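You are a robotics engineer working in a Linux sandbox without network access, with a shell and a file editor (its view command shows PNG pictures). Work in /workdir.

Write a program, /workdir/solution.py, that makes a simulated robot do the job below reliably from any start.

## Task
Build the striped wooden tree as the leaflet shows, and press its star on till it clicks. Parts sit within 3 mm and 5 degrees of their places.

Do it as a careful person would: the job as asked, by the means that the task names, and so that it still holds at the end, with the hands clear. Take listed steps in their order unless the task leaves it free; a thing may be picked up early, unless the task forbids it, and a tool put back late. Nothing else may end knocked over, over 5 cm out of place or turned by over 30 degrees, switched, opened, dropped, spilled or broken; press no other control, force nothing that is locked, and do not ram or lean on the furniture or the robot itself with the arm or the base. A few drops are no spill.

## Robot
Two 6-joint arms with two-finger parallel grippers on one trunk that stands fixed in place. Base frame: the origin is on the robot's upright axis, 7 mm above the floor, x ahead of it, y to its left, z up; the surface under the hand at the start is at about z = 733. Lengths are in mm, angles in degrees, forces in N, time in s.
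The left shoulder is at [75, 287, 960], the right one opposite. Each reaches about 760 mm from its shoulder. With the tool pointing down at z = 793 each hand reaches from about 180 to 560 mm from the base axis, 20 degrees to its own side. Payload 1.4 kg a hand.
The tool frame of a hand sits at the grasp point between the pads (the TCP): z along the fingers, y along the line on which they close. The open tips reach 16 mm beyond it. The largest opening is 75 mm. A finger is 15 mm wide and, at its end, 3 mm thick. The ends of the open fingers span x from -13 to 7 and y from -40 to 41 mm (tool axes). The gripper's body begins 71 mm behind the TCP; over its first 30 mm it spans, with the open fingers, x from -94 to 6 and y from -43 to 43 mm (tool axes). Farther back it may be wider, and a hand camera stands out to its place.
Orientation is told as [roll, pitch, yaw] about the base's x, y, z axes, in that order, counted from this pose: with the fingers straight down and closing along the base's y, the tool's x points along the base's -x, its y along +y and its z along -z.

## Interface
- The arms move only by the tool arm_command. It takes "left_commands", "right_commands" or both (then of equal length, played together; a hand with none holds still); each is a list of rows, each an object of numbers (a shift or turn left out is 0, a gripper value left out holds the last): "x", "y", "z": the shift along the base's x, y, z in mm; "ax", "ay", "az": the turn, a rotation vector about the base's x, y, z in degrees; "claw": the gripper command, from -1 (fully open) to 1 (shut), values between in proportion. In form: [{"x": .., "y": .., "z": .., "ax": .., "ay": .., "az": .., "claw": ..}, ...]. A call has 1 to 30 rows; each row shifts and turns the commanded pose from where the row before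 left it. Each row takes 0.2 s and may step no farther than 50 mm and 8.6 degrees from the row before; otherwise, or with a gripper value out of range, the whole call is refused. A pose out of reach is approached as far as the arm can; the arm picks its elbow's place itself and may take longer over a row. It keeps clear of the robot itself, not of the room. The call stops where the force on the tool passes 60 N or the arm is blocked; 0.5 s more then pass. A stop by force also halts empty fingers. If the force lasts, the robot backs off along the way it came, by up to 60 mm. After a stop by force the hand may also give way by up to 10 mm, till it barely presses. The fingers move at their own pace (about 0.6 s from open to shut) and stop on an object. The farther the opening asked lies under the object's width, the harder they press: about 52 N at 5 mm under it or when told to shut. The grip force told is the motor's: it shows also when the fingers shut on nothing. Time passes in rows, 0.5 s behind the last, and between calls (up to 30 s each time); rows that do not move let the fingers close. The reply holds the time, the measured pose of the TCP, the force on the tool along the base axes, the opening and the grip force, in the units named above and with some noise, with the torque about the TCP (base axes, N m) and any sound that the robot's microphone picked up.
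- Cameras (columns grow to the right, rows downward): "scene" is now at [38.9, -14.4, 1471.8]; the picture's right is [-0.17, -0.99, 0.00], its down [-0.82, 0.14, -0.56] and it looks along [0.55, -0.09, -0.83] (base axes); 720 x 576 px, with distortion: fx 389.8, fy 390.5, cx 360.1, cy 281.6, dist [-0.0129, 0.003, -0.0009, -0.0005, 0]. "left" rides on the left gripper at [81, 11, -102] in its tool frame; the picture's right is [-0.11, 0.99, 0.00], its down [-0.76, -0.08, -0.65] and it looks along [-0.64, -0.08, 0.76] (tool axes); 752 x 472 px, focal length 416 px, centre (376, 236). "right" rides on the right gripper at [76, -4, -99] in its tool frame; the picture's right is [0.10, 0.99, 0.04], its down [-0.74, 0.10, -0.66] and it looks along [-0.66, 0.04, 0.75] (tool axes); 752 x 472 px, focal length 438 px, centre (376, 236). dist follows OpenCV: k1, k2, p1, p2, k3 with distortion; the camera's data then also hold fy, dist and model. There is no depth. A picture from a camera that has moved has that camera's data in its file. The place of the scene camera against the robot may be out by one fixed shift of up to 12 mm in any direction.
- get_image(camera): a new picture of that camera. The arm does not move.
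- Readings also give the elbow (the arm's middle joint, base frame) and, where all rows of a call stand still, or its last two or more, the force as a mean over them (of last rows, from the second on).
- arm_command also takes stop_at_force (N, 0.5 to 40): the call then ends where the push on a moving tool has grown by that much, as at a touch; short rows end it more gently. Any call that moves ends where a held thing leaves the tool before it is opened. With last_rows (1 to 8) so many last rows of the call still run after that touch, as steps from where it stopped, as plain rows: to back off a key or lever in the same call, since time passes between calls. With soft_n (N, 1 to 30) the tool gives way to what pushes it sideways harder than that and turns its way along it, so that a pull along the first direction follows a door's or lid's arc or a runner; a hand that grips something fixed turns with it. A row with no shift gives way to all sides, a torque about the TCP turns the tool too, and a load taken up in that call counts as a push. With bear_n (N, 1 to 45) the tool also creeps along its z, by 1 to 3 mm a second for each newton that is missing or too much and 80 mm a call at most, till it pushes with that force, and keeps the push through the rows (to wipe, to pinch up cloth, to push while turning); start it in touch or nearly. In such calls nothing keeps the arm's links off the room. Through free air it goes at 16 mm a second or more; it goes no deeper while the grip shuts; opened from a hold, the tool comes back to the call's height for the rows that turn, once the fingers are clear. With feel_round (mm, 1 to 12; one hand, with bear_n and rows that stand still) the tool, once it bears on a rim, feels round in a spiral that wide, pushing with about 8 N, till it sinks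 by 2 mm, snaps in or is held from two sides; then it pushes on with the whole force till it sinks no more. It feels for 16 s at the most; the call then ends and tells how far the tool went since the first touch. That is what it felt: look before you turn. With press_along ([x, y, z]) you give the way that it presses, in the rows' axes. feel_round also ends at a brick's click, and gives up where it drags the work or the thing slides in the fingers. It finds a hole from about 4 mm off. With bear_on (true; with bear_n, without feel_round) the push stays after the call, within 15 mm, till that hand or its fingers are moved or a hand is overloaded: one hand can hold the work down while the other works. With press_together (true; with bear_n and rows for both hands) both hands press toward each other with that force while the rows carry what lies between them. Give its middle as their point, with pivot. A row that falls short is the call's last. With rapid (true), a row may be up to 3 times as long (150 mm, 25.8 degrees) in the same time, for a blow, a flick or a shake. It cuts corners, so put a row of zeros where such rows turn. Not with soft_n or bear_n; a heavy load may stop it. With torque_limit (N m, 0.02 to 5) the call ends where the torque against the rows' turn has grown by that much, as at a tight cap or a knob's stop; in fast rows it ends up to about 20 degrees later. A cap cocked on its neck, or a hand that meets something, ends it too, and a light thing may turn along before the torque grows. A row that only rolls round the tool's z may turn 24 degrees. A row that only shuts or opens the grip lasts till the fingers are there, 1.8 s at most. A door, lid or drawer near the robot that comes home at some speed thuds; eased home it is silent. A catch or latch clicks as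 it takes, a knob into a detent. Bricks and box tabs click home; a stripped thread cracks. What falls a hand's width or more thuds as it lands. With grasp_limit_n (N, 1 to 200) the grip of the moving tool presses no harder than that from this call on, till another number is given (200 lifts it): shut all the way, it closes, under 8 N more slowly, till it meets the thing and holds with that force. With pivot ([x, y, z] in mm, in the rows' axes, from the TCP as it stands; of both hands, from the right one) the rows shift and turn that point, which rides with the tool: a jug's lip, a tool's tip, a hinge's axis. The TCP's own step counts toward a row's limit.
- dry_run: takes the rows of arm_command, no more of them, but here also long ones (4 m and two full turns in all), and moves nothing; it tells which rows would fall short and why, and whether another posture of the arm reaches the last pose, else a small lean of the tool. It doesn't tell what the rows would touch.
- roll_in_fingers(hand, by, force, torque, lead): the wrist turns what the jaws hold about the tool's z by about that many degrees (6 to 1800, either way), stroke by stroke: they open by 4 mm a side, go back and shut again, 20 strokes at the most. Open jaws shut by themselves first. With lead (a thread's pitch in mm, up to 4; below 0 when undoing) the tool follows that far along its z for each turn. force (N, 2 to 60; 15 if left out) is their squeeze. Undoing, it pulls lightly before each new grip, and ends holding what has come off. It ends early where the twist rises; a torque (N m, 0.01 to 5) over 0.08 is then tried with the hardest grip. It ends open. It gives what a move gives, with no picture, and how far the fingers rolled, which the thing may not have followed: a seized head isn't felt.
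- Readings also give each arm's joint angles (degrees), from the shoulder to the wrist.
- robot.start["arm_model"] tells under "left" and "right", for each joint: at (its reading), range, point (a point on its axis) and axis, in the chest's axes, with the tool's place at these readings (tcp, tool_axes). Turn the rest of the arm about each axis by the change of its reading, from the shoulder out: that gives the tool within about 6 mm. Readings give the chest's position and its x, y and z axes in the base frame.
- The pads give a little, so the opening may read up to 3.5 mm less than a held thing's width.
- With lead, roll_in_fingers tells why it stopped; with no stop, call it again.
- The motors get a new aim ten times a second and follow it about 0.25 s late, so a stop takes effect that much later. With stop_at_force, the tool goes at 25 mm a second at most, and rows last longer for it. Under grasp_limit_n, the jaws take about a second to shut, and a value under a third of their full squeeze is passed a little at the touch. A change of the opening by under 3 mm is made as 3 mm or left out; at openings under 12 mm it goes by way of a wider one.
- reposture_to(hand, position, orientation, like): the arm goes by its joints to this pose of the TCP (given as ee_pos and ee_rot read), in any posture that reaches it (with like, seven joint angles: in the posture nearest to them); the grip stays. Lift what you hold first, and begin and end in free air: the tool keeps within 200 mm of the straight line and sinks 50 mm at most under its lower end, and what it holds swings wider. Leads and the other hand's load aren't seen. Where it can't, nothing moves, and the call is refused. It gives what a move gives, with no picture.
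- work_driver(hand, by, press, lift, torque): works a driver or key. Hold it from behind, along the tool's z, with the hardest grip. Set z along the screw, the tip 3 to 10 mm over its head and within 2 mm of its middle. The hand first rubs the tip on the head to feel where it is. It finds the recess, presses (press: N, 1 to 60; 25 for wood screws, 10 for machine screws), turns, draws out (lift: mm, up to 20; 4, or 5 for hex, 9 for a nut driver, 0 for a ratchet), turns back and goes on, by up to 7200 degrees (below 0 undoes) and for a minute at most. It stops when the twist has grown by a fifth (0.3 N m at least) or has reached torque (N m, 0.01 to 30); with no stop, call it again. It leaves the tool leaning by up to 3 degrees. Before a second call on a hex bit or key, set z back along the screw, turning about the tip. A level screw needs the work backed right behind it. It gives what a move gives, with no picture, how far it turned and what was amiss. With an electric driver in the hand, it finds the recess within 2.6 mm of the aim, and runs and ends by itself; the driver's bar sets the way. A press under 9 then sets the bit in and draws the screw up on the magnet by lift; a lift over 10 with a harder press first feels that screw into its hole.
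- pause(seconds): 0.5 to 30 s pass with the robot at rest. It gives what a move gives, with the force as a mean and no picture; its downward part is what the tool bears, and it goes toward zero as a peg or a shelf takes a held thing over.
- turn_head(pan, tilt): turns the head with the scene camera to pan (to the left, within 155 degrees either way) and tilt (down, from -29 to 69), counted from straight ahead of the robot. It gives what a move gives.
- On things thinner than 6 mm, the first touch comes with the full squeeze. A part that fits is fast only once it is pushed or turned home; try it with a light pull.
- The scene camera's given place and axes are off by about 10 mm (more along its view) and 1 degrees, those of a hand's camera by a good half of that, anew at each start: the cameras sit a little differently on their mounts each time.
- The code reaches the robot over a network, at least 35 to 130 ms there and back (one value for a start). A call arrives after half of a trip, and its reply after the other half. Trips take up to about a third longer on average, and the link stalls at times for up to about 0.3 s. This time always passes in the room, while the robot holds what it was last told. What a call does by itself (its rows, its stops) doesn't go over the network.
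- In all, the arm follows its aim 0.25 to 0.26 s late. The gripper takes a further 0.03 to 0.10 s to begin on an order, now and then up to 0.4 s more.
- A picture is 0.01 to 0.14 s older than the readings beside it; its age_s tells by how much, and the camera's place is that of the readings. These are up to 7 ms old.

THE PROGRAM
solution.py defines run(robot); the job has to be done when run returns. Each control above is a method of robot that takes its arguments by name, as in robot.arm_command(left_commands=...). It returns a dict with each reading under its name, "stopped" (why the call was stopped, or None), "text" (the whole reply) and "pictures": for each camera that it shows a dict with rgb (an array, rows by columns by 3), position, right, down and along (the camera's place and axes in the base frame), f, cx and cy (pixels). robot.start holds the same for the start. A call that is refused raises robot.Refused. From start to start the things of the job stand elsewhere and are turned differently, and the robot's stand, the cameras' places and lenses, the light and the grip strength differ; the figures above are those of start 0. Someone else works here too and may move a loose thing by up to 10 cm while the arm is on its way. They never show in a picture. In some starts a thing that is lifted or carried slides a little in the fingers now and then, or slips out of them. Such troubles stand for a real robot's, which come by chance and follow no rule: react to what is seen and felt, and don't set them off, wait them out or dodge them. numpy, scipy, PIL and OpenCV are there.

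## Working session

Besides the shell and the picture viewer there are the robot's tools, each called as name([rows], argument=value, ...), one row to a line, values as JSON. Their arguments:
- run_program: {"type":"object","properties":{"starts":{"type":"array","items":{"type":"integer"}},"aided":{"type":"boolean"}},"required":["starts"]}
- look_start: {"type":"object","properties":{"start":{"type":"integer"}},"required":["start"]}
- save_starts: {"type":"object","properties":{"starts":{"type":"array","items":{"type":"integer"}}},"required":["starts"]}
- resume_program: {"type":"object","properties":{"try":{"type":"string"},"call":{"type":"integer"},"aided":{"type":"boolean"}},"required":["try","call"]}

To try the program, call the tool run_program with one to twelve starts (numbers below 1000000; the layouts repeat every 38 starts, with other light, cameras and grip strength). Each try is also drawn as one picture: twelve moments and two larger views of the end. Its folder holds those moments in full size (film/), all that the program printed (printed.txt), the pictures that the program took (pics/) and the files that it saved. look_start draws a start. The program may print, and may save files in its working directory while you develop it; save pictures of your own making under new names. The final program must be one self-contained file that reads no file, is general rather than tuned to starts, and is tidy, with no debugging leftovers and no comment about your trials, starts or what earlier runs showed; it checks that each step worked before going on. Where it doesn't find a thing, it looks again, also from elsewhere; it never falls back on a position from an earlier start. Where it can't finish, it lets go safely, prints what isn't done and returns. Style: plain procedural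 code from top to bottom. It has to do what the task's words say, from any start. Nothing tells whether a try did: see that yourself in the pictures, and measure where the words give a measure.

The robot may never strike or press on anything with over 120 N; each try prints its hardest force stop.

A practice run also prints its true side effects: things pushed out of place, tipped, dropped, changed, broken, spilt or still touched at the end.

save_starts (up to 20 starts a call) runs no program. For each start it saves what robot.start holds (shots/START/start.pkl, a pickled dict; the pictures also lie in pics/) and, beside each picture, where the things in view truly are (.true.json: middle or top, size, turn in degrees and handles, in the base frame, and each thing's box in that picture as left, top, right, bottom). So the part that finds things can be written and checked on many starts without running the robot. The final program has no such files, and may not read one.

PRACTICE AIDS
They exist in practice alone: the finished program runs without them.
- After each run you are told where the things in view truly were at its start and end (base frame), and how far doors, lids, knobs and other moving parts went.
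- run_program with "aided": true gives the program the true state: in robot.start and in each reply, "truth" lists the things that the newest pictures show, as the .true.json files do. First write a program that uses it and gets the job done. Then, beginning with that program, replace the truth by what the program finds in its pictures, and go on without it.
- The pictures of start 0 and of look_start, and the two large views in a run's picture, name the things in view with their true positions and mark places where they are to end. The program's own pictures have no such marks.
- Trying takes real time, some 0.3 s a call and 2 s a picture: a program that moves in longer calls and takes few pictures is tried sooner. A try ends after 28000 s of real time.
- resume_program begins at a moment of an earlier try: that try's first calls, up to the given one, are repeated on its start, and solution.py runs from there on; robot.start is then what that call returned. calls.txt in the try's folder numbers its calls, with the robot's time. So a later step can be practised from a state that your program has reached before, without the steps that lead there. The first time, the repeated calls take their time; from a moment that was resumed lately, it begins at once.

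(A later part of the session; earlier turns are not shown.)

View /workdir/dev/m0.png

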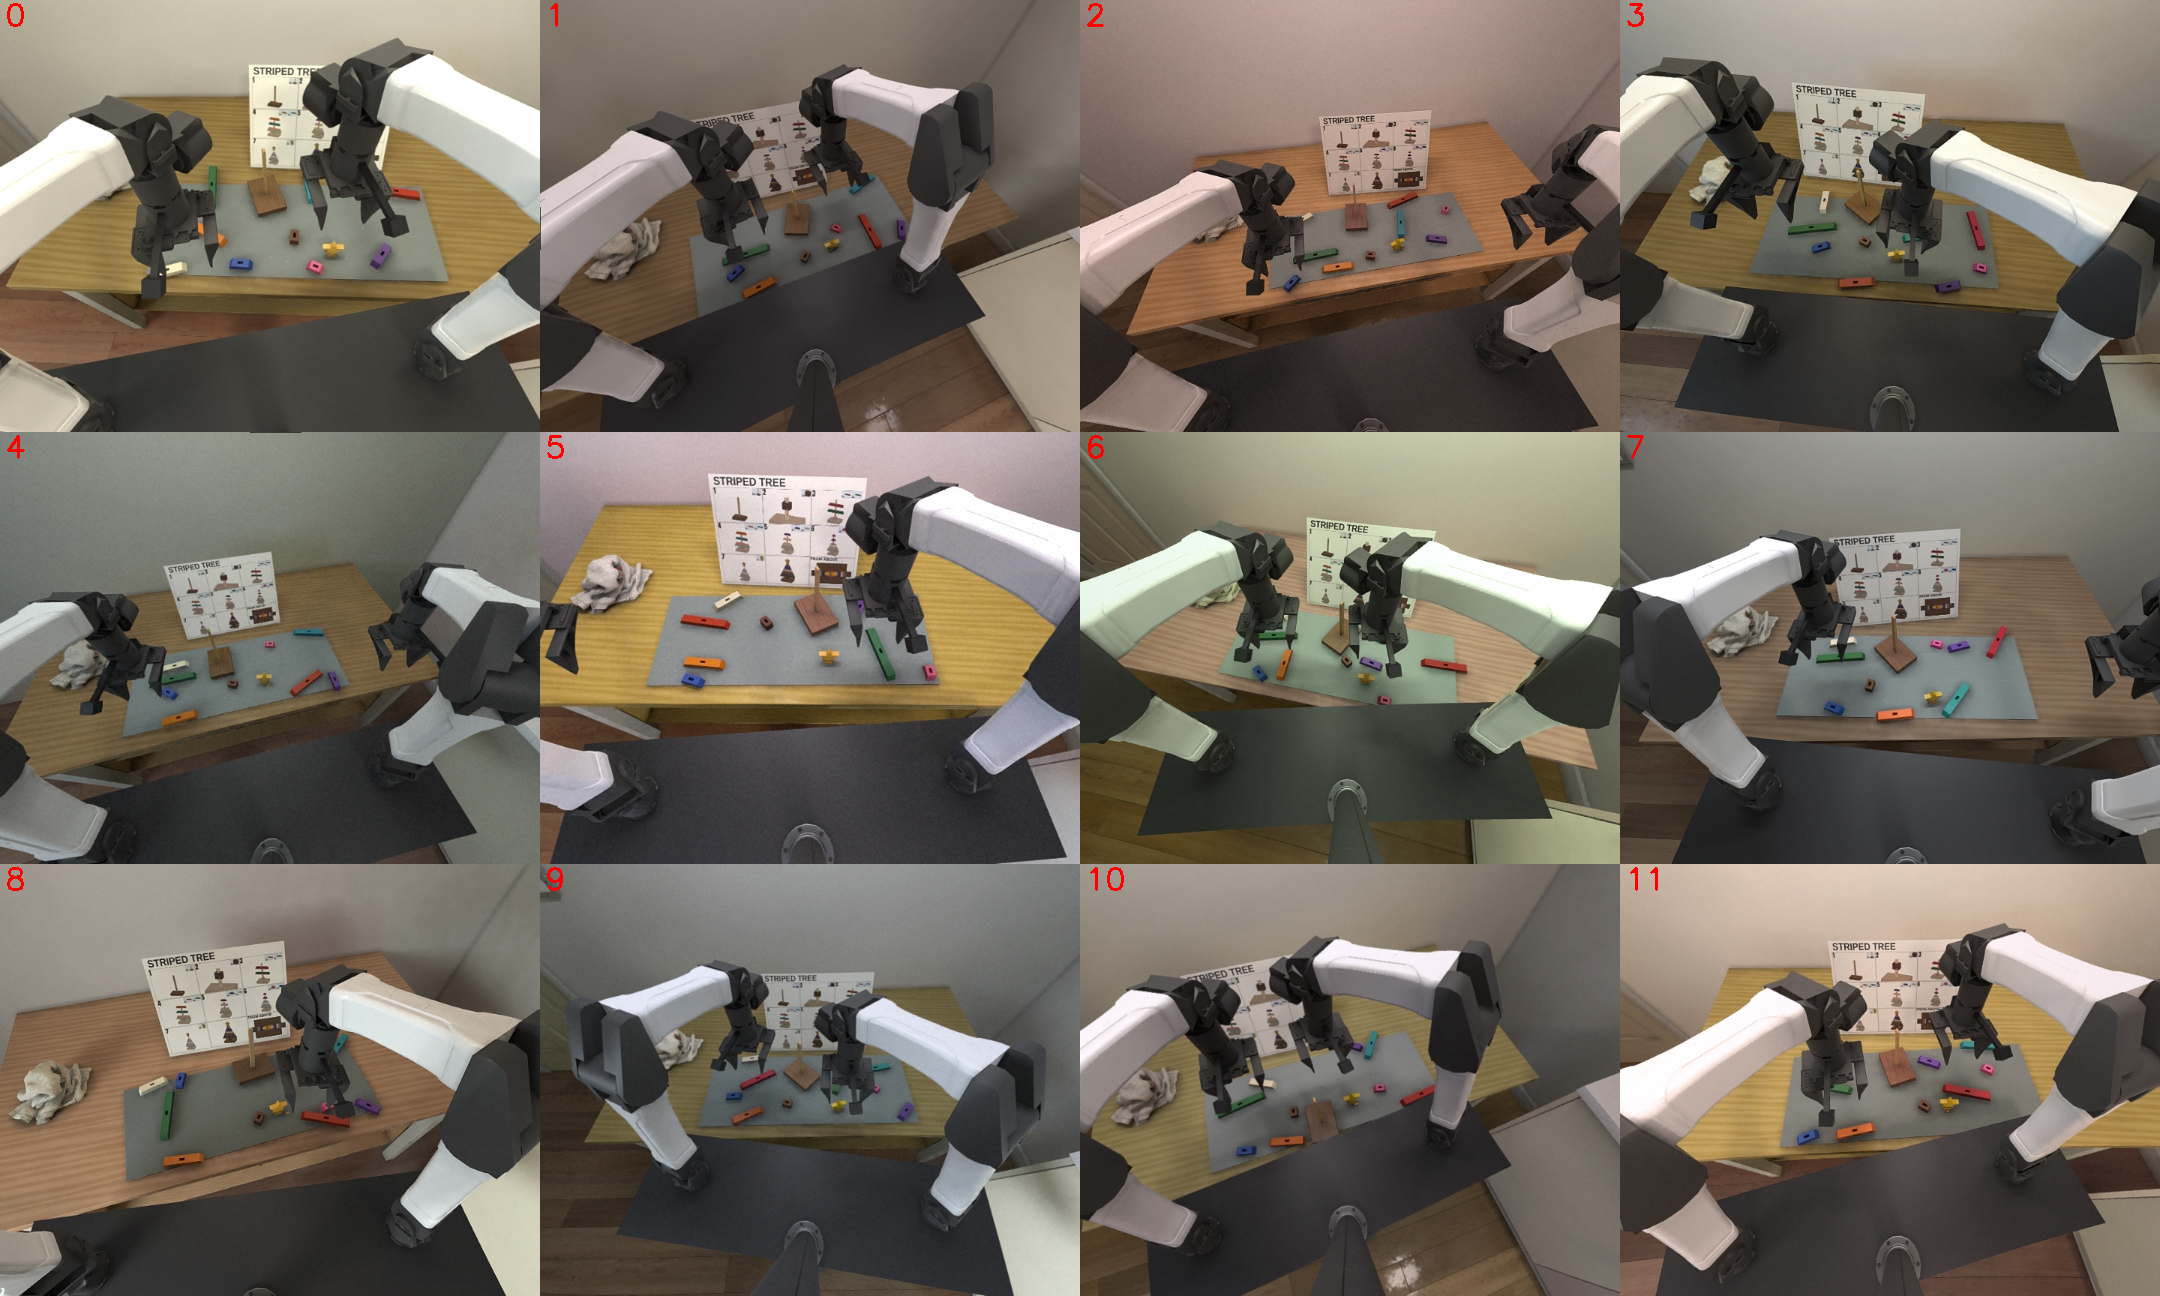

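```bash
cd /workdir && cat > dev/lib0.py <<'E'
import numpy as np, cv2, pickle, time
from scipy.spatial.transform import Rotation as Rot
R0=np.diag([-1.,1,-1])
def rmat(rpy): return Rot.from_euler('xyz',rpy,degrees=True).as_matrix()@R0
class S: pass
def init(robot):
    S.r=robot; S.last=robot.start
    S.cmd={h:[np.array(robot.start[h+'_ee_pos'],float),rmat(robot.start[h+'_ee_rot'])] for h in('left','right')}
def rows(h,p,R,step=45,claw=None,n=None):
    p0,Rc=S.cmd[h]
    d=np.array(p,float)-p0; rv=Rot.from_matrix(R@Rc.T).as_rotvec(degrees=True)
    n=n or max(1,int(np.ceil(max(np.linalg.norm(d)/step,np.linalg.norm(rv)/8))))
    r=dict(zip(('x','y','z','ax','ay','az'),map(float,np.r_[d,rv]/n)))
    if claw is not None: r['claw']=claw
    return [dict(r) for _ in range(n)]
def go(h,p,rpy,step=45,claw=None,**kw):
    R=rmat(rpy)
    rs=rows(h,p,R,step,claw)
    for i in range(0,len(rs),30):
        S.last=S.r.arm_command(**{h+'_commands':rs[i:i+30]},**kw)
    S.cmd[h]=[np.array(p,float),R]
    print(h,'cmd',np.round(p,1),rpy,'->',S.last[h+'_ee_pos'],S.last[h+'_ee_rot'],S.last[h+'_force'],S.last['stopped'],S.last['t'])
    return S.last
E
cat dev/lib0.py > solution.py; cat >> solution.py <<'E'
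def run(robot):
    init(robot)
    print([m for m in dir(robot) if not m.startswith('_')])
    print(robot.start.keys())
    r=go('left',[250,420,1050],[0,0,0])
    print(r.keys()); print(r['text']); print(r['pictures'].keys())
    r=go('right',[250,-480,1050],[0,0,0])
    r=robot.get_image(camera='scene'); print(r.keys()); print(r['text']); print(r.get('truth'))
    T={t['name']:t for t in r['truth']}
    L=np.array(T['tree leaflet']['centre'])
    for dx,dy,z,p in ((-260,0,1000,-30),(-140,-110,950,-35),(-140,110,950,-35),(-170,-110,870,-30),(-170,20,870,-30)):
        go('right',[L[0]+dx,L[1]+dy,z],[0,p,0])
        robot.get_image(camera='right')
    r=robot.dry_run(right_commands=[dict(x=500),dict(x=-500)]); print(r)
E
```

```text
(no output)
```

run_program(starts=[0], aided=true)

```text
start 0: the program crashed; ended at 3 s after 3 calls; force stops 0; side effects: none; picture: runs/004_start0/film.png
truly, at the start (base frame, mm): tree foot middle [561.0, -71.0, 840.0], turned -173.0 degrees; tree trunk middle [406.0, -123.0, 752.0], turned 164.0 degrees; green tree slat middle [632.0, 88.0, 748.0], turned -5.0 degrees; red tree slat middle [500.0, -454.0, 748.0], turned 68.0 degrees; teal tree slat middle [578.0, -206.0, 748.0], turned 175.0 degrees; orange tree slat middle [463.0, 109.0, 748.0], turned 49.0 degrees; cream tree slat middle [372.0, 221.0, 748.0], turned -84.0 degrees; purple tree slat middle [315.0, -337.0, 748.0], turned 131.0 degrees; blue tree slat middle [357.0, 31.0, 748.0], turned -105.0 degrees; pink tree slat middle [313.0, -158.0, 748.0], turned -125.0 degrees; tree star middle [345.0, -209.0, 772.0], turned 78.0 degrees; tree parts board middle [446.0, -131.0, 740.0], turned -102.0 degrees
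truly, at the end (base frame, mm): tree foot middle [561.0, -71.0, 840.0], turned -173.0 degrees; tree trunk middle [406.0, -123.0, 752.0], turned 164.0 degrees; green tree slat middle [632.0, 88.0, 748.0], turned -5.0 degrees; red tree slat middle [500.0, -454.0, 748.0], turned 68.0 degrees; teal tree slat middle [578.0, -206.0, 748.0], turned 175.0 degrees; orange tree slat middle [463.0, 109.0, 748.0], turned 49.0 degrees; cream tree slat middle [372.0, 221.0, 748.0], turned -84.0 degrees; purple tree slat middle [315.0, -337.0, 748.0], turned 131.0 degrees; blue tree slat middle [357.0, 31.0, 748.0], turned -105.0 degrees; pink tree slat middle [313.0, -158.0, 748.0], turned -125.0 degrees; tree star middle [345.0, -209.0, 772.0], turned 78.0 degrees; tree parts board middle [446.0, -131.0, 740.0], turned -102.0 degrees
joints allow a turn about the tool's z of: [50.0, -50.0]
chest position: [0.1, -0.1, 959.8]
chest axes: [[1.0, 0.0, 0.0], [0.0, 1.0, 0.0], [0.0, 0.0, 1.0]]
head pan, tilt: [-9.7, 56.1]
dict_keys([])
right cmd [ 250 -480 1050] [0, 0, 0] -> [276.7, -327.4, 1032.9] [0.1, -0.6, -1.7] [2.0, 0.5, 0.0] None 3.3
dict_keys(['stopped', 'text', 'taken', 'truth', 'pictures'])
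taken
[{'name': 'tree foot', 'centre': [561.0, -71.0, 840.0], 'size': [127.0, 88.0, 202.0], 'yaw': -173.0, 'tilt': 0, 'foot_top_z': [739.0, 941.0]}, {'name': 'tree trunk', 'centre': [406.0, -123.0, 752.0], 'size': [33.0, 23.0, 25.0], 'yaw': 164.0, 'tilt': 0, 'foot_top_z': [739.0, 764.0]}, {'name': 'green tree slat', 'centre': [632.0, 88.0, 748.0], 'size': [168.0, 23.0, 18.0], 'yaw': -5.0, 'tilt': 0, 'foot_top_z': [739.0, 756.0]}, {'name': 'red tree slat', 'centre': [500.0, -454.0, 748.0], 'size': [150.0, 23.0, 18.0], 'yaw': 68.0, 'tilt': 0, 'foot_top_z': [739.0, 756.0]}, {'name': 'teal tree slat', 'centre': [578.0, -206.0, 748.0], 'size': [133.0, 23.0, 18.0], 'yaw': 175.0, 'tilt': 0, 'foot_top_z': [739.0, 756.0]}, {'name': 'orange tree slat', 'centre': [463.0, 109.0, 748.0], 'size': [115.0, 23.0, 18.0], 'yaw': 49.0, 'tilt': 0, 'foot_top_z': [739.0, 756.0]}, {'name': 'cream tree slat', 'centre': [372.0, 221.0, 748.0], 'size': [97.0, 23.0, 18.0], 'yaw': -84.0, 'tilt': 0, 'foot_top_z': [739.0, 756.0]}, {'name': 'purple tree slat', 'centre': [315.0, -337.0, 748.0], 'size': [80.0, 23.0, 18.0], 'yaw': 131.0, 'tilt': 0, 'foot_top_z': [739.0, 756.0]}, {'name': 'blue tree slat', 'centre': [357.0, 31.0, 748.0], 'size': [62.0, 23.0, 18.0], 'yaw': -105.0, 'tilt': 0, 'foot_top_z': [739.0, 756.0]}, {'name': 'pink tree slat', 'centre': [313.0, -158.0, 748.0], 'size': [45.0, 23.0, 18.0], 'yaw': -125.0, 'tilt': 0, 'foot_top_z': [739.0, 756.0]}, {'name': 'tree star', 'centre': [345.0, -209.0, 772.0], 'size': [54.0, 16.0, 66.0], 'yaw': 78.0, 'tilt': 0, 'foot_top_z': [739.0, 805.0]}, {'name': 'tree parts board', 'centre': [446.0, -131.0, 740.0], 'size': [780.0, 302.0, 15.0], 'yaw': -102.0, 'tilt': 0, 'foot_top_z': [733.0, 748.0]}]
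Traceback (most recent call last):
  File "solution.py", line 33, in run
    L=np.array(T['tree leaflet']['centre'])
               ~^^^^^^^^^^^^^^^^
KeyError: 'tree leaflet'
```

```bash
cd /workdir && cut -c1-900 runs/004_start0/printed.txt | head -40; cat runs/004_start0/calls.txt | cut -c1-600; ls -R runs/004_start0
```

```text
['Refused', 'start']
dict_keys(['stopped', 'text', 't', 'left_ee_pos', 'left_ee_rot', 'left_force', 'left_moment', 'left_grip_width', 'left_finger_force', 'left_joint angles', 'left_elbow', 'right_ee_pos', 'right_ee_rot', 'right_force', 'right_moment', 'right_grip_width', 'right_finger_force', 'right_joint angles', 'right_elbow', 'chest position', 'chest axes', 'head pan, tilt', 'truth', 'pictures', 'arm_model'])
left cmd [ 250  420 1050] [0, 0, 0] -> [259.5, 296.7, 1032.2] [0.2, -1.1, 1.0] [1.4, -0.2, 1.2] None 1.8
dict_keys(['stopped', 'text', 't', 'left_ee_pos', 'left_ee_rot', 'left_force', 'left_moment', 'left_grip_width', 'left_finger_force', 'left_joint angles', 'left_elbow', 'left hand out of reach, approached as far as the arm can', 'right_ee_pos', 'right_ee_rot', 'right_force', 'right_moment', 'right_grip_width', 'right_finger_force', 'right_joint angles', 'right_elbow', "left joints allow a turn about the tool's z of", 'chest position', 'chest axes', 'head pan, tilt', 'truth', 'pictures'])
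t: 1.8
left_ee_pos: [259.5, 296.7, 1032.2]
left_ee_rot: [0.2, -1.1, 1.0]
left_force: [1.4, -0.2, 1.2]
left_moment: [0.01, -0.06, 0.01]
left_grip_width: 75.0
left_finger_force: 0.0
left_joint angles: [0.7, -6.1, 0.0, 98.2, 86.8, 90.2, 1.7]
left_elbow: [52.1, 300.0, 1223.2]
left hand out of reach, approached as far as the arm can: row 6 (row 6: joint 4 at its end (1 is at the shoulder); short by 41.0 mm and 0.0 degrees)
right_ee_pos: [284.3, -174.9, 1025.4]
right_ee_rot: [0.7, 0.2, 0.4]
right_force: [0.2, 0.1, 0.2]
right_moment: [0.0, 0.0, 0.02]
right_grip_width: 75.0
right_finger_force: 0.1
right_joint angles: [24.7, 5.9, 0.0, 88.0, 85.9, 89.3, 24.3]
right_elbow: [103.0, -279.8, 1222.8]
left joints allow a turn about the tool's z of: [50.0, -50.0]
chest position: [0.1, -0.1, 959.8]
chest axes: [[1.0, 0.0, 0.0], [0.0, 1.0, 0.0], [0.0, 0.0, 1.0]]
head pan, tilt: [-9.7, 56.1]
dict_keys([])
right cmd [ 250 -480 1050] [0, 0, 0] -> [276.7, -327.4, 1032.9] [0.1, -0.6, -1.7] [2.0, 0.5, 0.0] None 3.3
dict_keys(['stopped', 'text', 'taken', 'truth', 'pictures'])
taken
[{'name': 'tree foot', 'centre': [561.0, -71.0, 840.0], 'size': [127.0, 88.0, 202.0], 'yaw': -173.0, 'tilt': 0, 'foot_top_z': [739.0, 941.0]}, {'name': 'tree trunk', 'centre': [406.0, -123.0, 752.0], 'size': [33.0, 23.0, 25.0], 'yaw': 164.0, 'tilt': 0, 'foot_top_z': [739.0, 764.0]}, {'name': 'green tree slat', 'centre': [632.0, 88.0, 748.0], 'size': [168.0, 23.0, 18.0], 'yaw': -5.0, 'tilt': 0, 'foot_top_z': [739.0, 756.0]}, {'name': 'red tree slat', 'centre': [500.0, -454.0, 748.0], 'size': [150.0, 23.0, 18.0], 'yaw': 68.0, 'tilt': 0, 'foot_top_z': [739.0, 756.0]}, {'name': 'teal tree slat', 'centre': [578.0, -206.0, 748.0], 'size': [133.0, 23.0, 18.0], 'yaw': 175.0, 'tilt': 0, 'foot_top_z': [739.0, 756.0]}, {'name': 'orange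 tree slat', 'centre': [463.0, 109.0, 748.0], 'size': [115.0, 23.0, 18.0], 'yaw': 49.0, 'tilt': 0, 'foot_top_z': [739.0, 756.0]}, {'name': 'cream tree slat', 'centre'
Traceback (most recent call last):
  File "solution.py", line 33, in run
    L=np.array(T['tree leaflet']['centre'])
               ~^^^^^^^^^^^^^^^^
KeyError: 'tree leaflet'
1 1.8 s arm_command
2 3.3 s arm_command
3 3.4 s get_image
runs/004_start0:
calls.txt
film
film.png
pics
printed.txt
solution.py

runs/004_start0/film:
00_0s.png
01_0s.png
02_0s.png
03_3s.png
04_3s.png
05_3s.png
06_3s.png
07_3s.png
08_3s.png
09_3s.png
10_3s.png
11_3s.png

runs/004_start0/pics:
000_left.json
000_left.png
000_right.json
000_right.png
000_scene.json
000_scene.png
003_scene.json
003_scene.png
```

View /workdir/runs/004_start0/film.png

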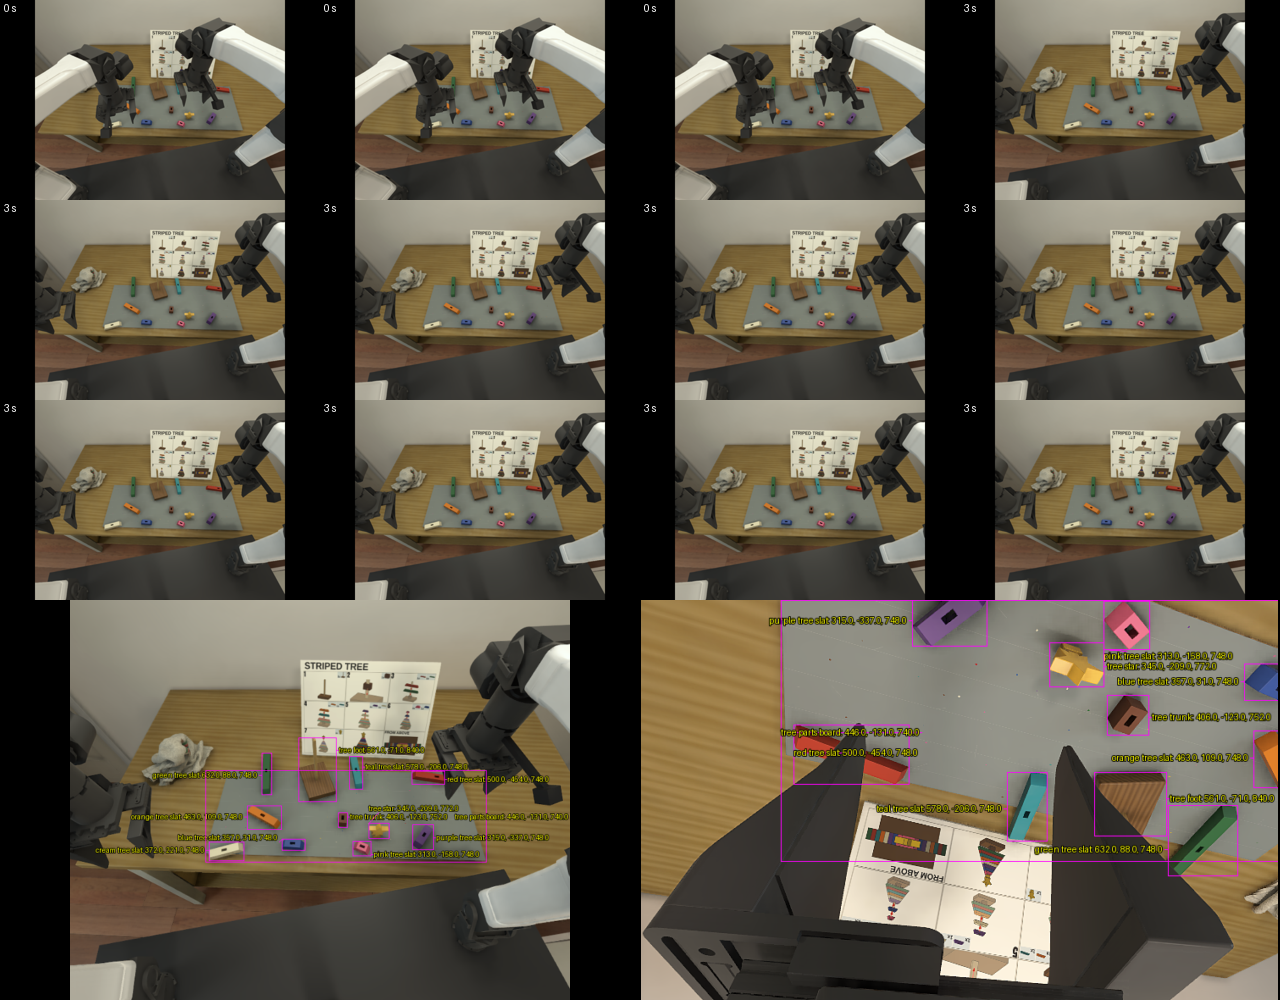

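```bash
cd /workdir && cat dev/lib0.py > solution.py; cat >> solution.py <<'E'
def run(robot):
    init(robot)
    r=go('left',[250,420,1000],[0,0,0])
    L=np.array([736,-267,866])
    for dx,dy,z,p in ((-260,40,1020,-30),(-120,-80,980,-35),(-80,110,990,-35),(-150,-80,870,-30),(-130,20,870,-30)):
        go('right',[L[0]+dx,L[1]+dy,z],[0,p,-14])
        robot.get_image(camera='right')
    r=robot.dry_run(right_commands=[dict(x=500),dict(x=-500)]); r.pop('truth',0); print(r)
E
```

```text
(no output)
```

run_program(starts=[0], aided=true)

```text
start 0: the program ran to its end; ended at 11 s after 12 calls; force stops 0; side effects: none; picture: runs/005_start0/film.png
truly, at the start (base frame, mm): tree foot middle [561.0, -71.0, 840.0], turned -173.0 degrees; tree trunk middle [406.0, -123.0, 752.0], turned 164.0 degrees; green tree slat middle [632.0, 88.0, 748.0], turned -5.0 degrees; red tree slat middle [500.0, -454.0, 748.0], turned 68.0 degrees; teal tree slat middle [578.0, -206.0, 748.0], turned 175.0 degrees; orange tree slat middle [463.0, 109.0, 748.0], turned 49.0 degrees; cream tree slat middle [372.0, 221.0, 748.0], turned -84.0 degrees; purple tree slat middle [315.0, -337.0, 748.0], turned 131.0 degrees; blue tree slat middle [357.0, 31.0, 748.0], turned -105.0 degrees; pink tree slat middle [313.0, -158.0, 748.0], turned -125.0 degrees; tree star middle [345.0, -209.0, 772.0], turned 78.0 degrees; tree parts board middle [446.0, -131.0, 740.0], turned -102.0 degrees
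truly, at the end (base frame, mm): tree foot middle [561.0, -71.0, 840.0], turned -173.0 degrees; tree trunk middle [406.0, -123.0, 752.0], turned 164.0 degrees; green tree slat middle [632.0, 88.0, 748.0], turned -5.0 degrees; red tree slat middle [500.0, -454.0, 748.0], turned 68.0 degrees; teal tree slat middle [578.0, -206.0, 748.0], turned 175.0 degrees; orange tree slat middle [463.0, 109.0, 748.0], turned 49.0 degrees; cream tree slat middle [372.0, 221.0, 748.0], turned -84.0 degrees; purple tree slat middle [315.0, -337.0, 748.0], turned 131.0 degrees; blue tree slat middle [357.0, 31.0, 748.0], turned -105.0 degrees; pink tree slat middle [313.0, -158.0, 748.0], turned -125.0 degrees; tree star middle [345.0, -209.0, 772.0], turned 78.0 degrees; tree leaflet middle [736.0, -267.0, 866.0], turned -104.0 degrees; tree parts board middle [446.0, -131.0, 740.0], turned -102.0 degrees
left cmd [ 250  420 1000] [0, 0, 0] -> [243.0, 413.0, 998.2] [0.1, 1.4, 2.5] [-1.3, -0.2, -0.9] None 2.2
right cmd [ 476 -227 1020] [0, -30, -14] -> [464.4, -223.1, 1015.0] [-0.1, -27.3, -13.4] [-1.6, -0.5, -1.1] None 3.9
right cmd [ 616 -347  980] [0, -35, -14] -> [615.3, -344.6, 985.1] [0.0, -35.7, -15.5] [-3.2, -0.5, -1.4] None 5.7
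right cmd [ 656 -157  990] [0, -35, -14] -> [634.6, -259.7, 998.9] [1.6, -37.5, -13.2] [-1.4, 0.4, 0.8] None 7.1
right cmd [ 586 -347  870] [0, -30, -14] -> [559.7, -461.2, 864.2] [-0.5, -29.2, -15.8] [1.8, -1.5, 0.4] None 9.1
right cmd [ 606 -247  870] [0, -30, -14] -> [580.4, -355.5, 859.2] [0.5, -28.9, -12.4] [2.3, 0.6, 0.6] None 10.5
{'stopped': None, 'text': 'right hand would fall short: row 1, 2 (row 1: the arm is stretched; short by 426.0 mm and 0.0 degrees; another posture of the arm reaches the last pose)', 'right hand would fall short': 'row 1, 2 (row 1: the arm is stretched; short by 426.0 mm and 0.0 degrees; another posture of the arm reaches the last pose)', 'pictures': {}}
```

```bash
cd /workdir && cat > dev/mont.py <<'E'
import sys,cv2,numpy as np
# usage: mont.py out cols scale rot files...
out,cols,sc,rot=sys.argv[1],int(sys.argv[2]),float(sys.argv[3]),int(sys.argv[4])
ims=[]
for f in sys.argv[5:]:
    i=cv2.imread(f)
    if rot and 'scene' not in f: i=i[::-1,::-1].copy()
    i=cv2.resize(i,None,fx=sc,fy=sc,interpolation=cv2.INTER_CUBIC if sc>1 else cv2.INTER_AREA)
    cv2.putText(i,f.split('/')[-1][:-4],(3,14),0,.5,(0,255,255),1)
    ims.append(i)
H=max(i.shape[0] for i in ims);W=max(i.shape[1] for i in ims)
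ims=[np.pad(i,((0,H-i.shape[0]),(0,W-i.shape[1]),(0,0))) for i in ims]
while len(ims)%cols: ims.append(ims[0]*0)
cv2.imwrite(out,np.vstack([np.hstack(ims[k:k+cols]) for k in range(0,len(ims),cols)]))
E
ls runs/005_start0/pics; python3 dev/mont.py dev/a.png 2 1.3 1 runs/005_start0/pics/{003,005,009,011}_right.png
```

```text
000_left.json
000_left.png
000_right.json
000_right.png
000_scene.json
000_scene.png
003_right.json
003_right.png
006_right.json
006_right.png
008_right.json
008_right.png
010_right.json
010_right.png
012_right.json
012_right.png[ WARN:0@0.025] global loadsave.cpp:275 findDecoder imread_('runs/005_start0/pics/005_right.png'): can't open/read file: check file path/integrity
Traceback (most recent call last):
  File "/workdir/dev/mont.py", line 7, in <module>
    if rot and 'scene' not in f: i=i[::-1,::-1].copy()
                                   ~^^^^^^^^^^^
TypeError: 'NoneType' object is not subscriptable
```

View /workdir/dev/a.png

```text
The path /workdir/dev/a.png does not exist. Please provide a valid path.
```

```bash
cd /workdir && cat runs/005_start0/calls.txt; python3 dev/mont.py dev/a.png 2 1.3 1 runs/005_start0/pics/{006,008,010,012}_right.png
```

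```text
1 2.2 s arm_command
2 3.9 s arm_command
3 4.0 s get_image
4 5.7 s arm_command
5 5.8 s get_image
6 7.1 s arm_command
7 7.2 s get_image
8 9.1 s arm_command
9 9.2 s get_image
10 10.5 s arm_command
11 10.7 s get_image
12 10.8 s dry_run
```

View /workdir/dev/a.png

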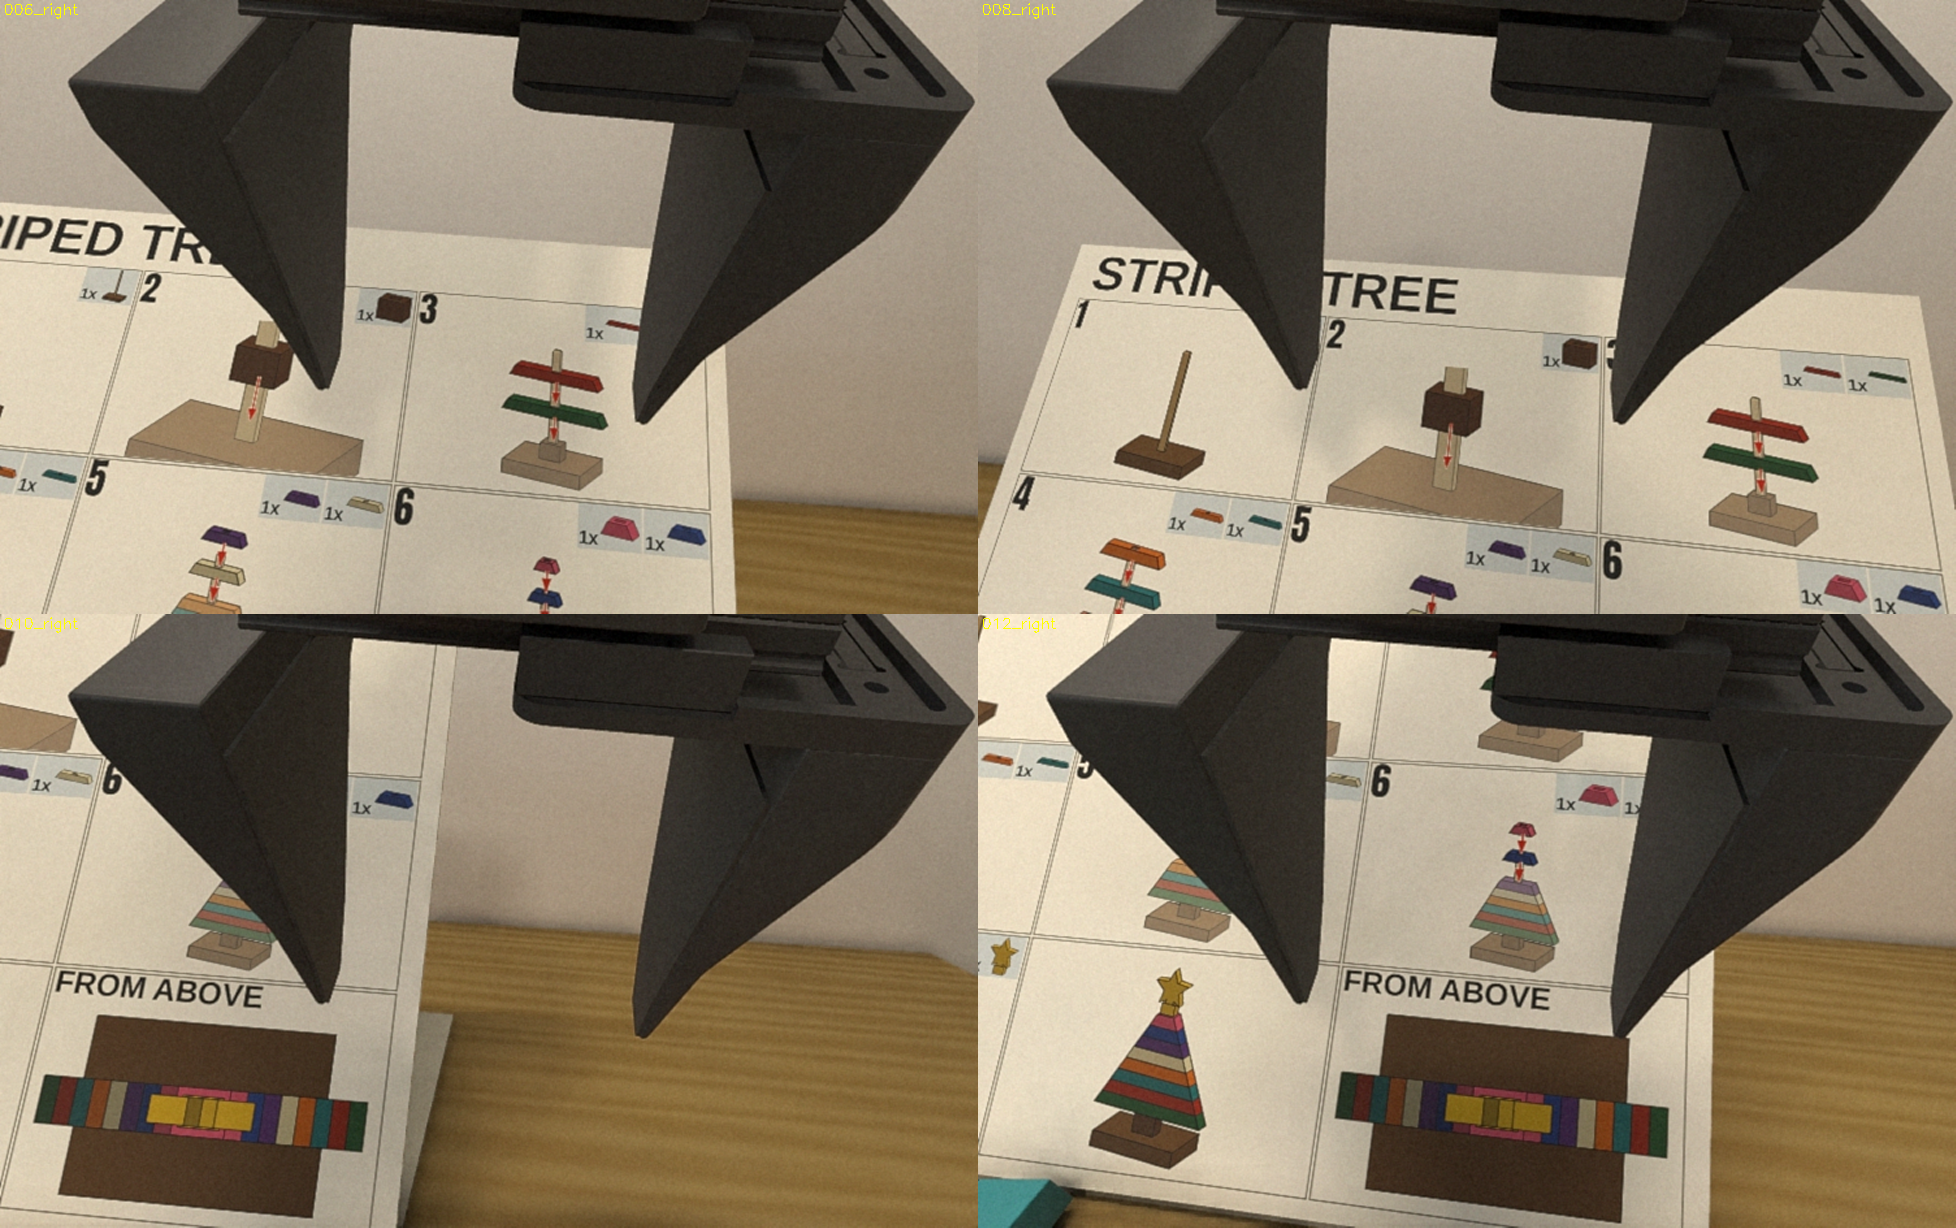

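```bash
cd /workdir && cat > dev/k0.py <<'E'
import pickle,numpy as np,json
from scipy.spatial.transform import Rotation as Rot
np.set_printoptions(precision=3,suppress=True,linewidth=150)
def zero(m,q):
    P=np.array(m['point'],float);A=np.array(m['axis'],float);t=np.array(m['tcp'],float);R=np.array(m['tool_axes']).T
    for i in range(7):
        if i==2: continue
        r=Rot.from_rotvec(A[i]/np.linalg.norm(A[i])*np.radians(q[i]-m['at'][i])).as_matrix()
        P[i+1:]=(P[i+1:]-P[i])@r.T+P[i];A[i+1:]=A[i+1:]@r.T;t=r@(t-P[i])+P[i];R=r@R
    return P,A,t,R
for s in (0,1):
  d=pickle.load(open(f'shots/{s}/start.pkl','rb'))
  for h in('left','right'):
    P,A,t,R=zero(d['arm_model'][h],[0,0,0,90,90,90,0])
    print(h);print(np.c_[P,A]);print(t,R.ravel())
for s in range(38):
    T={}
    for c in ('scene','left','right'):
        for t in json.load(open(f'shots/{s}/pics/000_{c}.true.json'))['things']:
            if 'size' in t: T[t['name']]=t
    b=T.get('tree parts board',{'size':[0]})['size'][0]
    print(s,b,[int(T[c+' tree slat']['size'][0]) if c+' tree slat' in T else 0 for c in 'green red teal orange cream purple blue pink'.split()],T['green tree slat']['size'][1:] if 'green tree slat' in T else 0,T['tree trunk']['size'] if 'tree trunk' in T else 0,T['tree star']['size'],max(np.diff(t['foot_top_z'])[0] for n,t in T.items() if 'slat' in n and t['tilt']==0))
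E
python3 dev/k0.py
```

```text
left
[[ 60.    300.    -40.9     0.      0.     -1.   ]
 [ 80.001 299.969   0.      0.      1.      0.   ]
 [ 80.001 299.969   0.      0.      0.      0.   ]
 [ 79.996 299.961 263.973   0.      1.      0.   ]
 [324.978 299.962 323.976   0.      1.      0.   ]
 [364.439 299.976 250.02    1.     -0.      0.   ]
 [324.955 299.994 214.672  -0.     -0.      1.   ]]
[280.997 299.949  83.688] [-1.  0.  0.  0.  1.  0. -0. -0. -1.]
right
[[  60.    -300.     -40.9      0.       0.       1.   ]
 [  80.045 -299.981   -0.      -0.       1.       0.   ]
 [  80.045 -299.981   -0.       0.       0.       0.   ]
 [  80.065 -299.956  264.005   -0.       1.      -0.   ]
 [ 324.976 -299.961  323.962   -0.       1.      -0.   ]
 [ 364.568 -299.979  249.986   -1.      -0.       0.   ]
 [ 324.975 -299.939  214.659   -0.       0.      -1.   ]]
[ 281.016 -299.981   83.704] [-1.  0. -0.  0.  1.  0.  0.  0. -1.]
left
[[ 60.    300.    -40.9     0.      0.     -1.   ]
 [ 80.012 299.954   0.     -0.      1.      0.   ]
 [ 80.012 299.954   0.      0.      0.      0.   ]
 [ 79.99  299.944 264.045  -0.      1.     -0.   ]
 [324.961 300.035 324.017  -0.      1.     -0.   ]
 [364.49  300.014 249.988   1.      0.      0.   ]
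 [324.961 300.043 214.712   0.      0.      1.   ]]
[280.94  300.001  83.742] [-1. -0. -0.  0.  1. -0. -0. -0. -1.]
right
[[  60.    -300.     -40.9      0.       0.       1.   ]
 [  80.028 -299.956    0.       0.       1.       0.   ]
 [  80.028 -299.956    0.       0.       0.       0.   ]
 [  80.011 -299.955  264.041    0.       1.       0.   ]
 [ 324.997 -299.966  323.949    0.       1.      -0.   ]
 [ 364.535 -299.957  249.908   -1.       0.       0.   ]
 [ 325.024 -299.985  214.646   -0.      -0.      -1.   ]]
[ 281.011 -299.988   83.609] [-1. -0. -0. -0.  1. -0.  0.  0. -1.]
0 780.0 [168, 150, 133, 115, 97, 80, 62, 45] [23.0, 18.0] [33.0, 23.0, 25.0] [54.0, 16.0, 66.0] 17.0
1 758.0 [163, 146, 129, 112, 95, 78, 61, 44] [23.0, 17.0] [32.0, 23.0, 25.0] [52.0, 15.0, 64.0] 17.0
2 748.0 [161, 144, 127, 110, 93, 77, 60, 43] [22.0, 17.0] [32.0, 22.0, 24.0] [52.0, 15.0, 63.0] 17.0
3 748.0 [161, 144, 127, 110, 93, 77, 60, 43] [22.0, 17.0] [32.0, 22.0, 24.0] [52.0, 15.0, 63.0] 16.0
4 798.0 [172, 154, 136, 118, 100, 82, 64, 46] [24.0, 18.0] [34.0, 24.0, 26.0] [55.0, 16.0, 67.0] 18.0
5 765.0 [164, 147, 130, 113, 96, 78, 61, 44] [23.0, 17.0] [32.0, 23.0, 25.0] [53.0, 15.0, 65.0] 17.0
6 795.0 [171, 153, 135, 117, 99, 81, 64, 46] [24.0, 18.0] [34.0, 24.0, 26.0] [55.0, 16.0, 67.0] 18.0
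7 755.0 [162, 145, 128, 111, 94, 77, 60, 43] [23.0, 17.0] [32.0, 23.0, 25.0] [52.0, 15.0, 64.0] 17.0
8 743.0 [160, 143, 126, 110, 93, 76, 59, 43] [22.0, 17.0] [32.0, 22.0, 24.0] [51.0, 15.0, 63.0] 17.0
9 782.0 [168, 151, 133, 115, 98, 80, 63, 45] [23.0, 18.0] [33.0, 23.0, 25.0] [54.0, 16.0, 66.0] 17.0
10 778.0 [167, 150, 132, 115, 97, 80, 62, 45] [23.0, 18.0] [33.0, 23.0, 25.0] [54.0, 16.0, 66.0] 17.0
11 793.0 [170, 153, 135, 117, 99, 81, 63, 46] [24.0, 18.0] [34.0, 24.0, 26.0] [55.0, 16.0, 67.0] 18.0
12 752.0 [162, 145, 128, 111, 94, 77, 60, 43] [23.0, 17.0] [32.0, 23.0, 24.0] [52.0, 15.0, 63.0] 17.0
13 790.0 [170, 152, 134, 117, 99, 81, 63, 45] [24.0, 18.0] [34.0, 24.0, 26.0] [54.0, 16.0, 67.0] 17.0
14 786.0 [169, 151, 134, 116, 98, 81, 63, 45] [24.0, 18.0] [33.0, 24.0, 26.0] [54.0, 16.0, 66.0] 18.0
15 774.0 [166, 149, 132, 114, 97, 79, 62, 44] [23.0, 17.0] [33.0, 23.0, 25.0] [53.0, 15.0, 65.0] 17.0
16 779.0 [167, 150, 132, 115, 97, 80, 62, 45] [23.0, 18.0] [33.0, 23.0, 25.0] [54.0, 16.0, 66.0] 17.0
17 744.0 [160, 143, 126, 110, 93, 76, 60, 43] [22.0, 17.0] [32.0, 22.0, 24.0] [51.0, 15.0, 63.0] 17.0
18 753.0 [162, 145, 128, 111, 94, 77, 60, 43] [23.0, 17.0] [32.0, 23.0, 24.0] [52.0, 15.0, 64.0] 17.0
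19 763.0 [164, 147, 130, 113, 95, 78, 61, 44] [23.0, 17.0] [32.0, 23.0, 25.0] [53.0, 15.0, 64.0] 17.0
20 784.0 [169, 151, 133, 116, 98, 80, 63, 45] [24.0, 18.0] [33.0, 24.0, 25.0] [54.0, 16.0, 66.0] 18.0
21 763.0 [164, 147, 130, 112, 95, 78, 61, 44] [23.0, 17.0] [32.0, 23.0, 25.0] [53.0, 15.0, 64.0] 17.0
22 787.0 [169, 151, 134, 116, 98, 81, 63, 45] [24.0, 18.0] [33.0, 24.0, 26.0] [54.0, 16.0, 66.0] 18.0
23 789.0 [170, 152, 134, 116, 99, 81, 63, 45] [24.0, 18.0] [34.0, 24.0, 26.0] [54.0, 16.0, 67.0] 18.0
24 766.0 [165, 147, 130, 113, 96, 78, 61, 44] [23.0, 17.0] [33.0, 23.0, 25.0] [53.0, 15.0, 65.0] 18.0
25 0 [170, 153, 135, 117, 99, 81, 63, 46] [24.0, 18.0] [34.0, 24.0, 26.0] [55.0, 16.0, 67.0] 18.0
26 752.0 [162, 145, 128, 111, 94, 77, 60, 43] [23.0, 17.0] [32.0, 23.0, 24.0] [52.0, 15.0, 63.0] 17.0
27 758.0 [163, 146, 129, 112, 95, 78, 61, 44] [23.0, 17.0] [32.0, 23.0, 25.0] [52.0, 15.0, 64.0] 17.0
28 759.0 [163, 146, 129, 112, 95, 78, 61, 44] [23.0, 17.0] [32.0, 23.0, 25.0] [52.0, 15.0, 64.0] 17.0
29 781.0 [168, 150, 133, 115, 98, 80, 62, 45] [23.0, 18.0] [33.0, 23.0, 25.0] [54.0, 16.0, 66.0] 18.0
30 767.0 [165, 148, 130, 113, 96, 79, 61, 44] [23.0, 17.0] [33.0, 23.0, 25.0] [53.0, 15.0, 65.0] 17.0
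31 762.0 [164, 147, 129, 112, 95, 78, 61, 44] [23.0, 17.0] [32.0, 23.0, 25.0] [53.0, 15.0, 64.0] 17.0
32 760.0 [163, 146, 129, 112, 95, 78, 61, 44] [23.0, 17.0] [32.0, 23.0, 25.0] [52.0, 15.0, 64.0] 18.0
33 794.0 [171, 153, 135, 117, 99, 81, 63, 46] [24.0, 18.0] [34.0, 24.0, 26.0] [55.0, 16.0, 67.0] 18.0
34 748.0 [161, 144, 127, 110, 93, 77, 60, 43] [22.0, 17.0] [32.0, 22.0, 24.0] [52.0, 15.0, 63.0] 17.0
35 782.0 [168, 150, 133, 115, 98, 80, 63, 45] [23.0, 18.0] [33.0, 23.0, 25.0] [54.0, 16.0, 66.0] 18.0
36 771.0 [166, 148, 131, 114, 96, 79, 62, 44] [23.0, 17.0] [33.0, 23.0, 25.0] [53.0, 15.0, 65.0] 18.0
37 763.0 [164, 147, 130, 113, 95, 78, 61, 44] [23.0, 17.0] [32.0, 23.0, 25.0] [53.0, 15.0, 64.0] 17.0
```

```bash
cd /workdir && cat > dev/kin.py <<'E'
import numpy as np
from scipy.spatial.transform import Rotation as Rot
R0=np.diag([-1.,1,-1])
def rmat(rpy): return Rot.from_euler('xyz',rpy,degrees=True).as_matrix()@R0
def rx(a): a=np.radians(a);c,s=np.cos(a),np.sin(a);return np.array([[1,0,0],[0,c,-s],[0,s,c]])
def ry(a): a=np.radians(a);c,s=np.cos(a),np.sin(a);return np.array([[c,0,s],[0,1,0],[-s,0,c]])
def rz(a): a=np.radians(a);c,s=np.cos(a),np.sin(a);return np.array([[c,-s,0],[s,c,0],[0,0,1]])
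SH={'left':np.array([60.,300,960]),'right':np.array([60.,-300,960])}
LO=np.array([-148,-88,2,-88,2,-118.]);HI=np.array([148,118,175,88,178,118.])
def uq(h,q):
    q=np.array(q,float)[[0,1,3,4,5,6]]
    if h=='left': q[0]*=-1;q[4]=180-q[4];q[5]*=-1
    return q
def fk(h,q,allp=False):
    R=rz(q[0]);p=SH[h]+R@[20,0,0];P=[SH[h],p];A=[np.array([0,0,1.]),R[:,1],R[:,1],R[:,1]]
    R=R@ry(q[1]);p=p+R@[0,0,264];P.append(p)
    R=R@ry(q[2]-90);p=p+R@[245,0,60];P.append(p)
    R=R@ry(q[3]-90);p=p+R@[0,0,-74];P.append(p);A.append(-R[:,0])
    R=R@rx(90-q[4]);A.append(-R[:,2]);P.append(p)
    R=R@rz(-q[5]);p=p+R@[-44,0,-166.3]
    if allp: return p,R@R0,np.array(P),np.array(A)
    return p,R@R0
def ik(h,p,R):
    W=p+R@[-44,0,-166.3]-SH[h]
    q1=np.degrees(np.arctan2(W[1],W[0]))
    M=rz(-q1)@R@R0
    b=-np.degrees(np.arcsin(np.clip(M[1,2],-1,1)));a=np.degrees(np.arctan2(M[0,2],M[2,2]));c=np.degrees(np.arctan2(M[1,0],M[1,1]))
    J=rz(-q1)@W+ry(a)@[0,0,74]-[20,0,0]
    d=np.hypot(J[0],J[2]);l1,l2=264,np.hypot(245,60)
    ce=(d*d-l1*l1-l2*l2)/(2*l1*l2)
    if abs(ce)>1: return None
    e=np.arccos(ce)
    q2=np.degrees(np.arctan2(J[0],J[2])-np.arctan2(l2*np.sin(e),l1+l2*ce))
    q3=np.degrees(e+np.arctan2(60,245))
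    return np.array([q1,q2,q3,a-q2-q3+180,90-b,-c])
def margin(h,p,R):
    q=ik(h,np.array(p,float),R)
    if q is None: return -99
    return min((q-LO).min(),(HI-q).min(),q[2]-25)
E
cat > dev/k1.py <<'E'
import sys;sys.path.insert(0,'dev')
from kin import *
import pickle
np.set_printoptions(precision=1,suppress=True,linewidth=150)
for s in (0,1,2):
  d=pickle.load(open(f'shots/{s}/start.pkl','rb'))
  for h in('left','right'):
    q=uq(h,d[h+'_joint angles']);print(q,ik(h,np.array(d[h+'_ee_pos']),rmat(d[h+'_ee_rot'])),fk(h,q)[0]-d[h+'_ee_pos'])
for z in (755,800,880,960,1010,1050):
  print('z',z)
  for t in (-20,0,15,30,45,60,90):
    r=[x for x in range(0,800,5) if margin('right',[60+x,-300,z],rmat([0,-t,0]))>2]
    print('  tilt',t,(min(r),max(r)) if r else None,end='')
  print()
E
python3 dev/k1.py
```

```text
[-40.5   9.2  87.8  82.6  90.6 -39.5] [-40.5   9.2  87.8  82.6  90.6 -39.5] [ 0.  -0.3 -0. ]
[24.7  5.9 88.  85.9 89.3 24.3] [24.7  5.9 88.1 85.9 89.3 24.3] [0.3 0.2 0.2]
[-44.3  17.   79.6  83.   90.8 -43.3] [-44.3  17.   79.6  83.   90.8 -43.4] [-0.  -0.1  0.1]
[16.4 13.7 91.9 74.3 89.2 15.7] [16.4 13.7 91.9 74.3 89.2 15.7] [0.2 0.1 0.2]
[-29.1  12.   94.5  73.4  90.2 -28.3] [-29.1  12.1  94.4  73.4  90.2 -28.4] [-0.3 -0.1 -0.1]
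[-35.3   5.4 102.6  72.6  90.3 -34.7] [-35.2   5.3 102.6  72.6  90.3 -34.6] [-0.2 -0.4 -0.1]
z 755
  tilt -20 (0, 400)  tilt 0 (65, 485)  tilt 15 (130, 550)  tilt 30 (195, 610)  tilt 45 (255, 670)  tilt 60 (330, 715)  tilt 90 (590, 745)
z 800
  tilt -20 (0, 390)  tilt 0 (25, 480)  tilt 15 (85, 545)  tilt 30 (165, 610)  tilt 45 (245, 665)  tilt 60 (300, 715)  tilt 90 (575, 755)
z 880
  tilt -20 (0, 340)  tilt 0 (0, 460)  tilt 15 (15, 525)  tilt 30 (55, 590)  tilt 45 (130, 655)  tilt 60 (260, 710)  tilt 90 (505, 770)
z 960
  tilt -20 (80, 210)  tilt 0 (50, 395)  tilt 15 (45, 490)  tilt 30 (50, 560)  tilt 45 (90, 630)  tilt 60 (155, 690)  tilt 90 (345, 770)
z 1010
  tilt -20 None  tilt 0 (135, 315)  tilt 15 (85, 450)  tilt 30 (65, 530)  tilt 45 (90, 605)  tilt 60 (125, 670)  tilt 90 (240, 760)
z 1050
  tilt -20 None  tilt 0 None  tilt 15 (140, 400)  tilt 30 (90, 500)  tilt 45 (90, 580)  tilt 60 (125, 650)  tilt 90 (225, 755)
```

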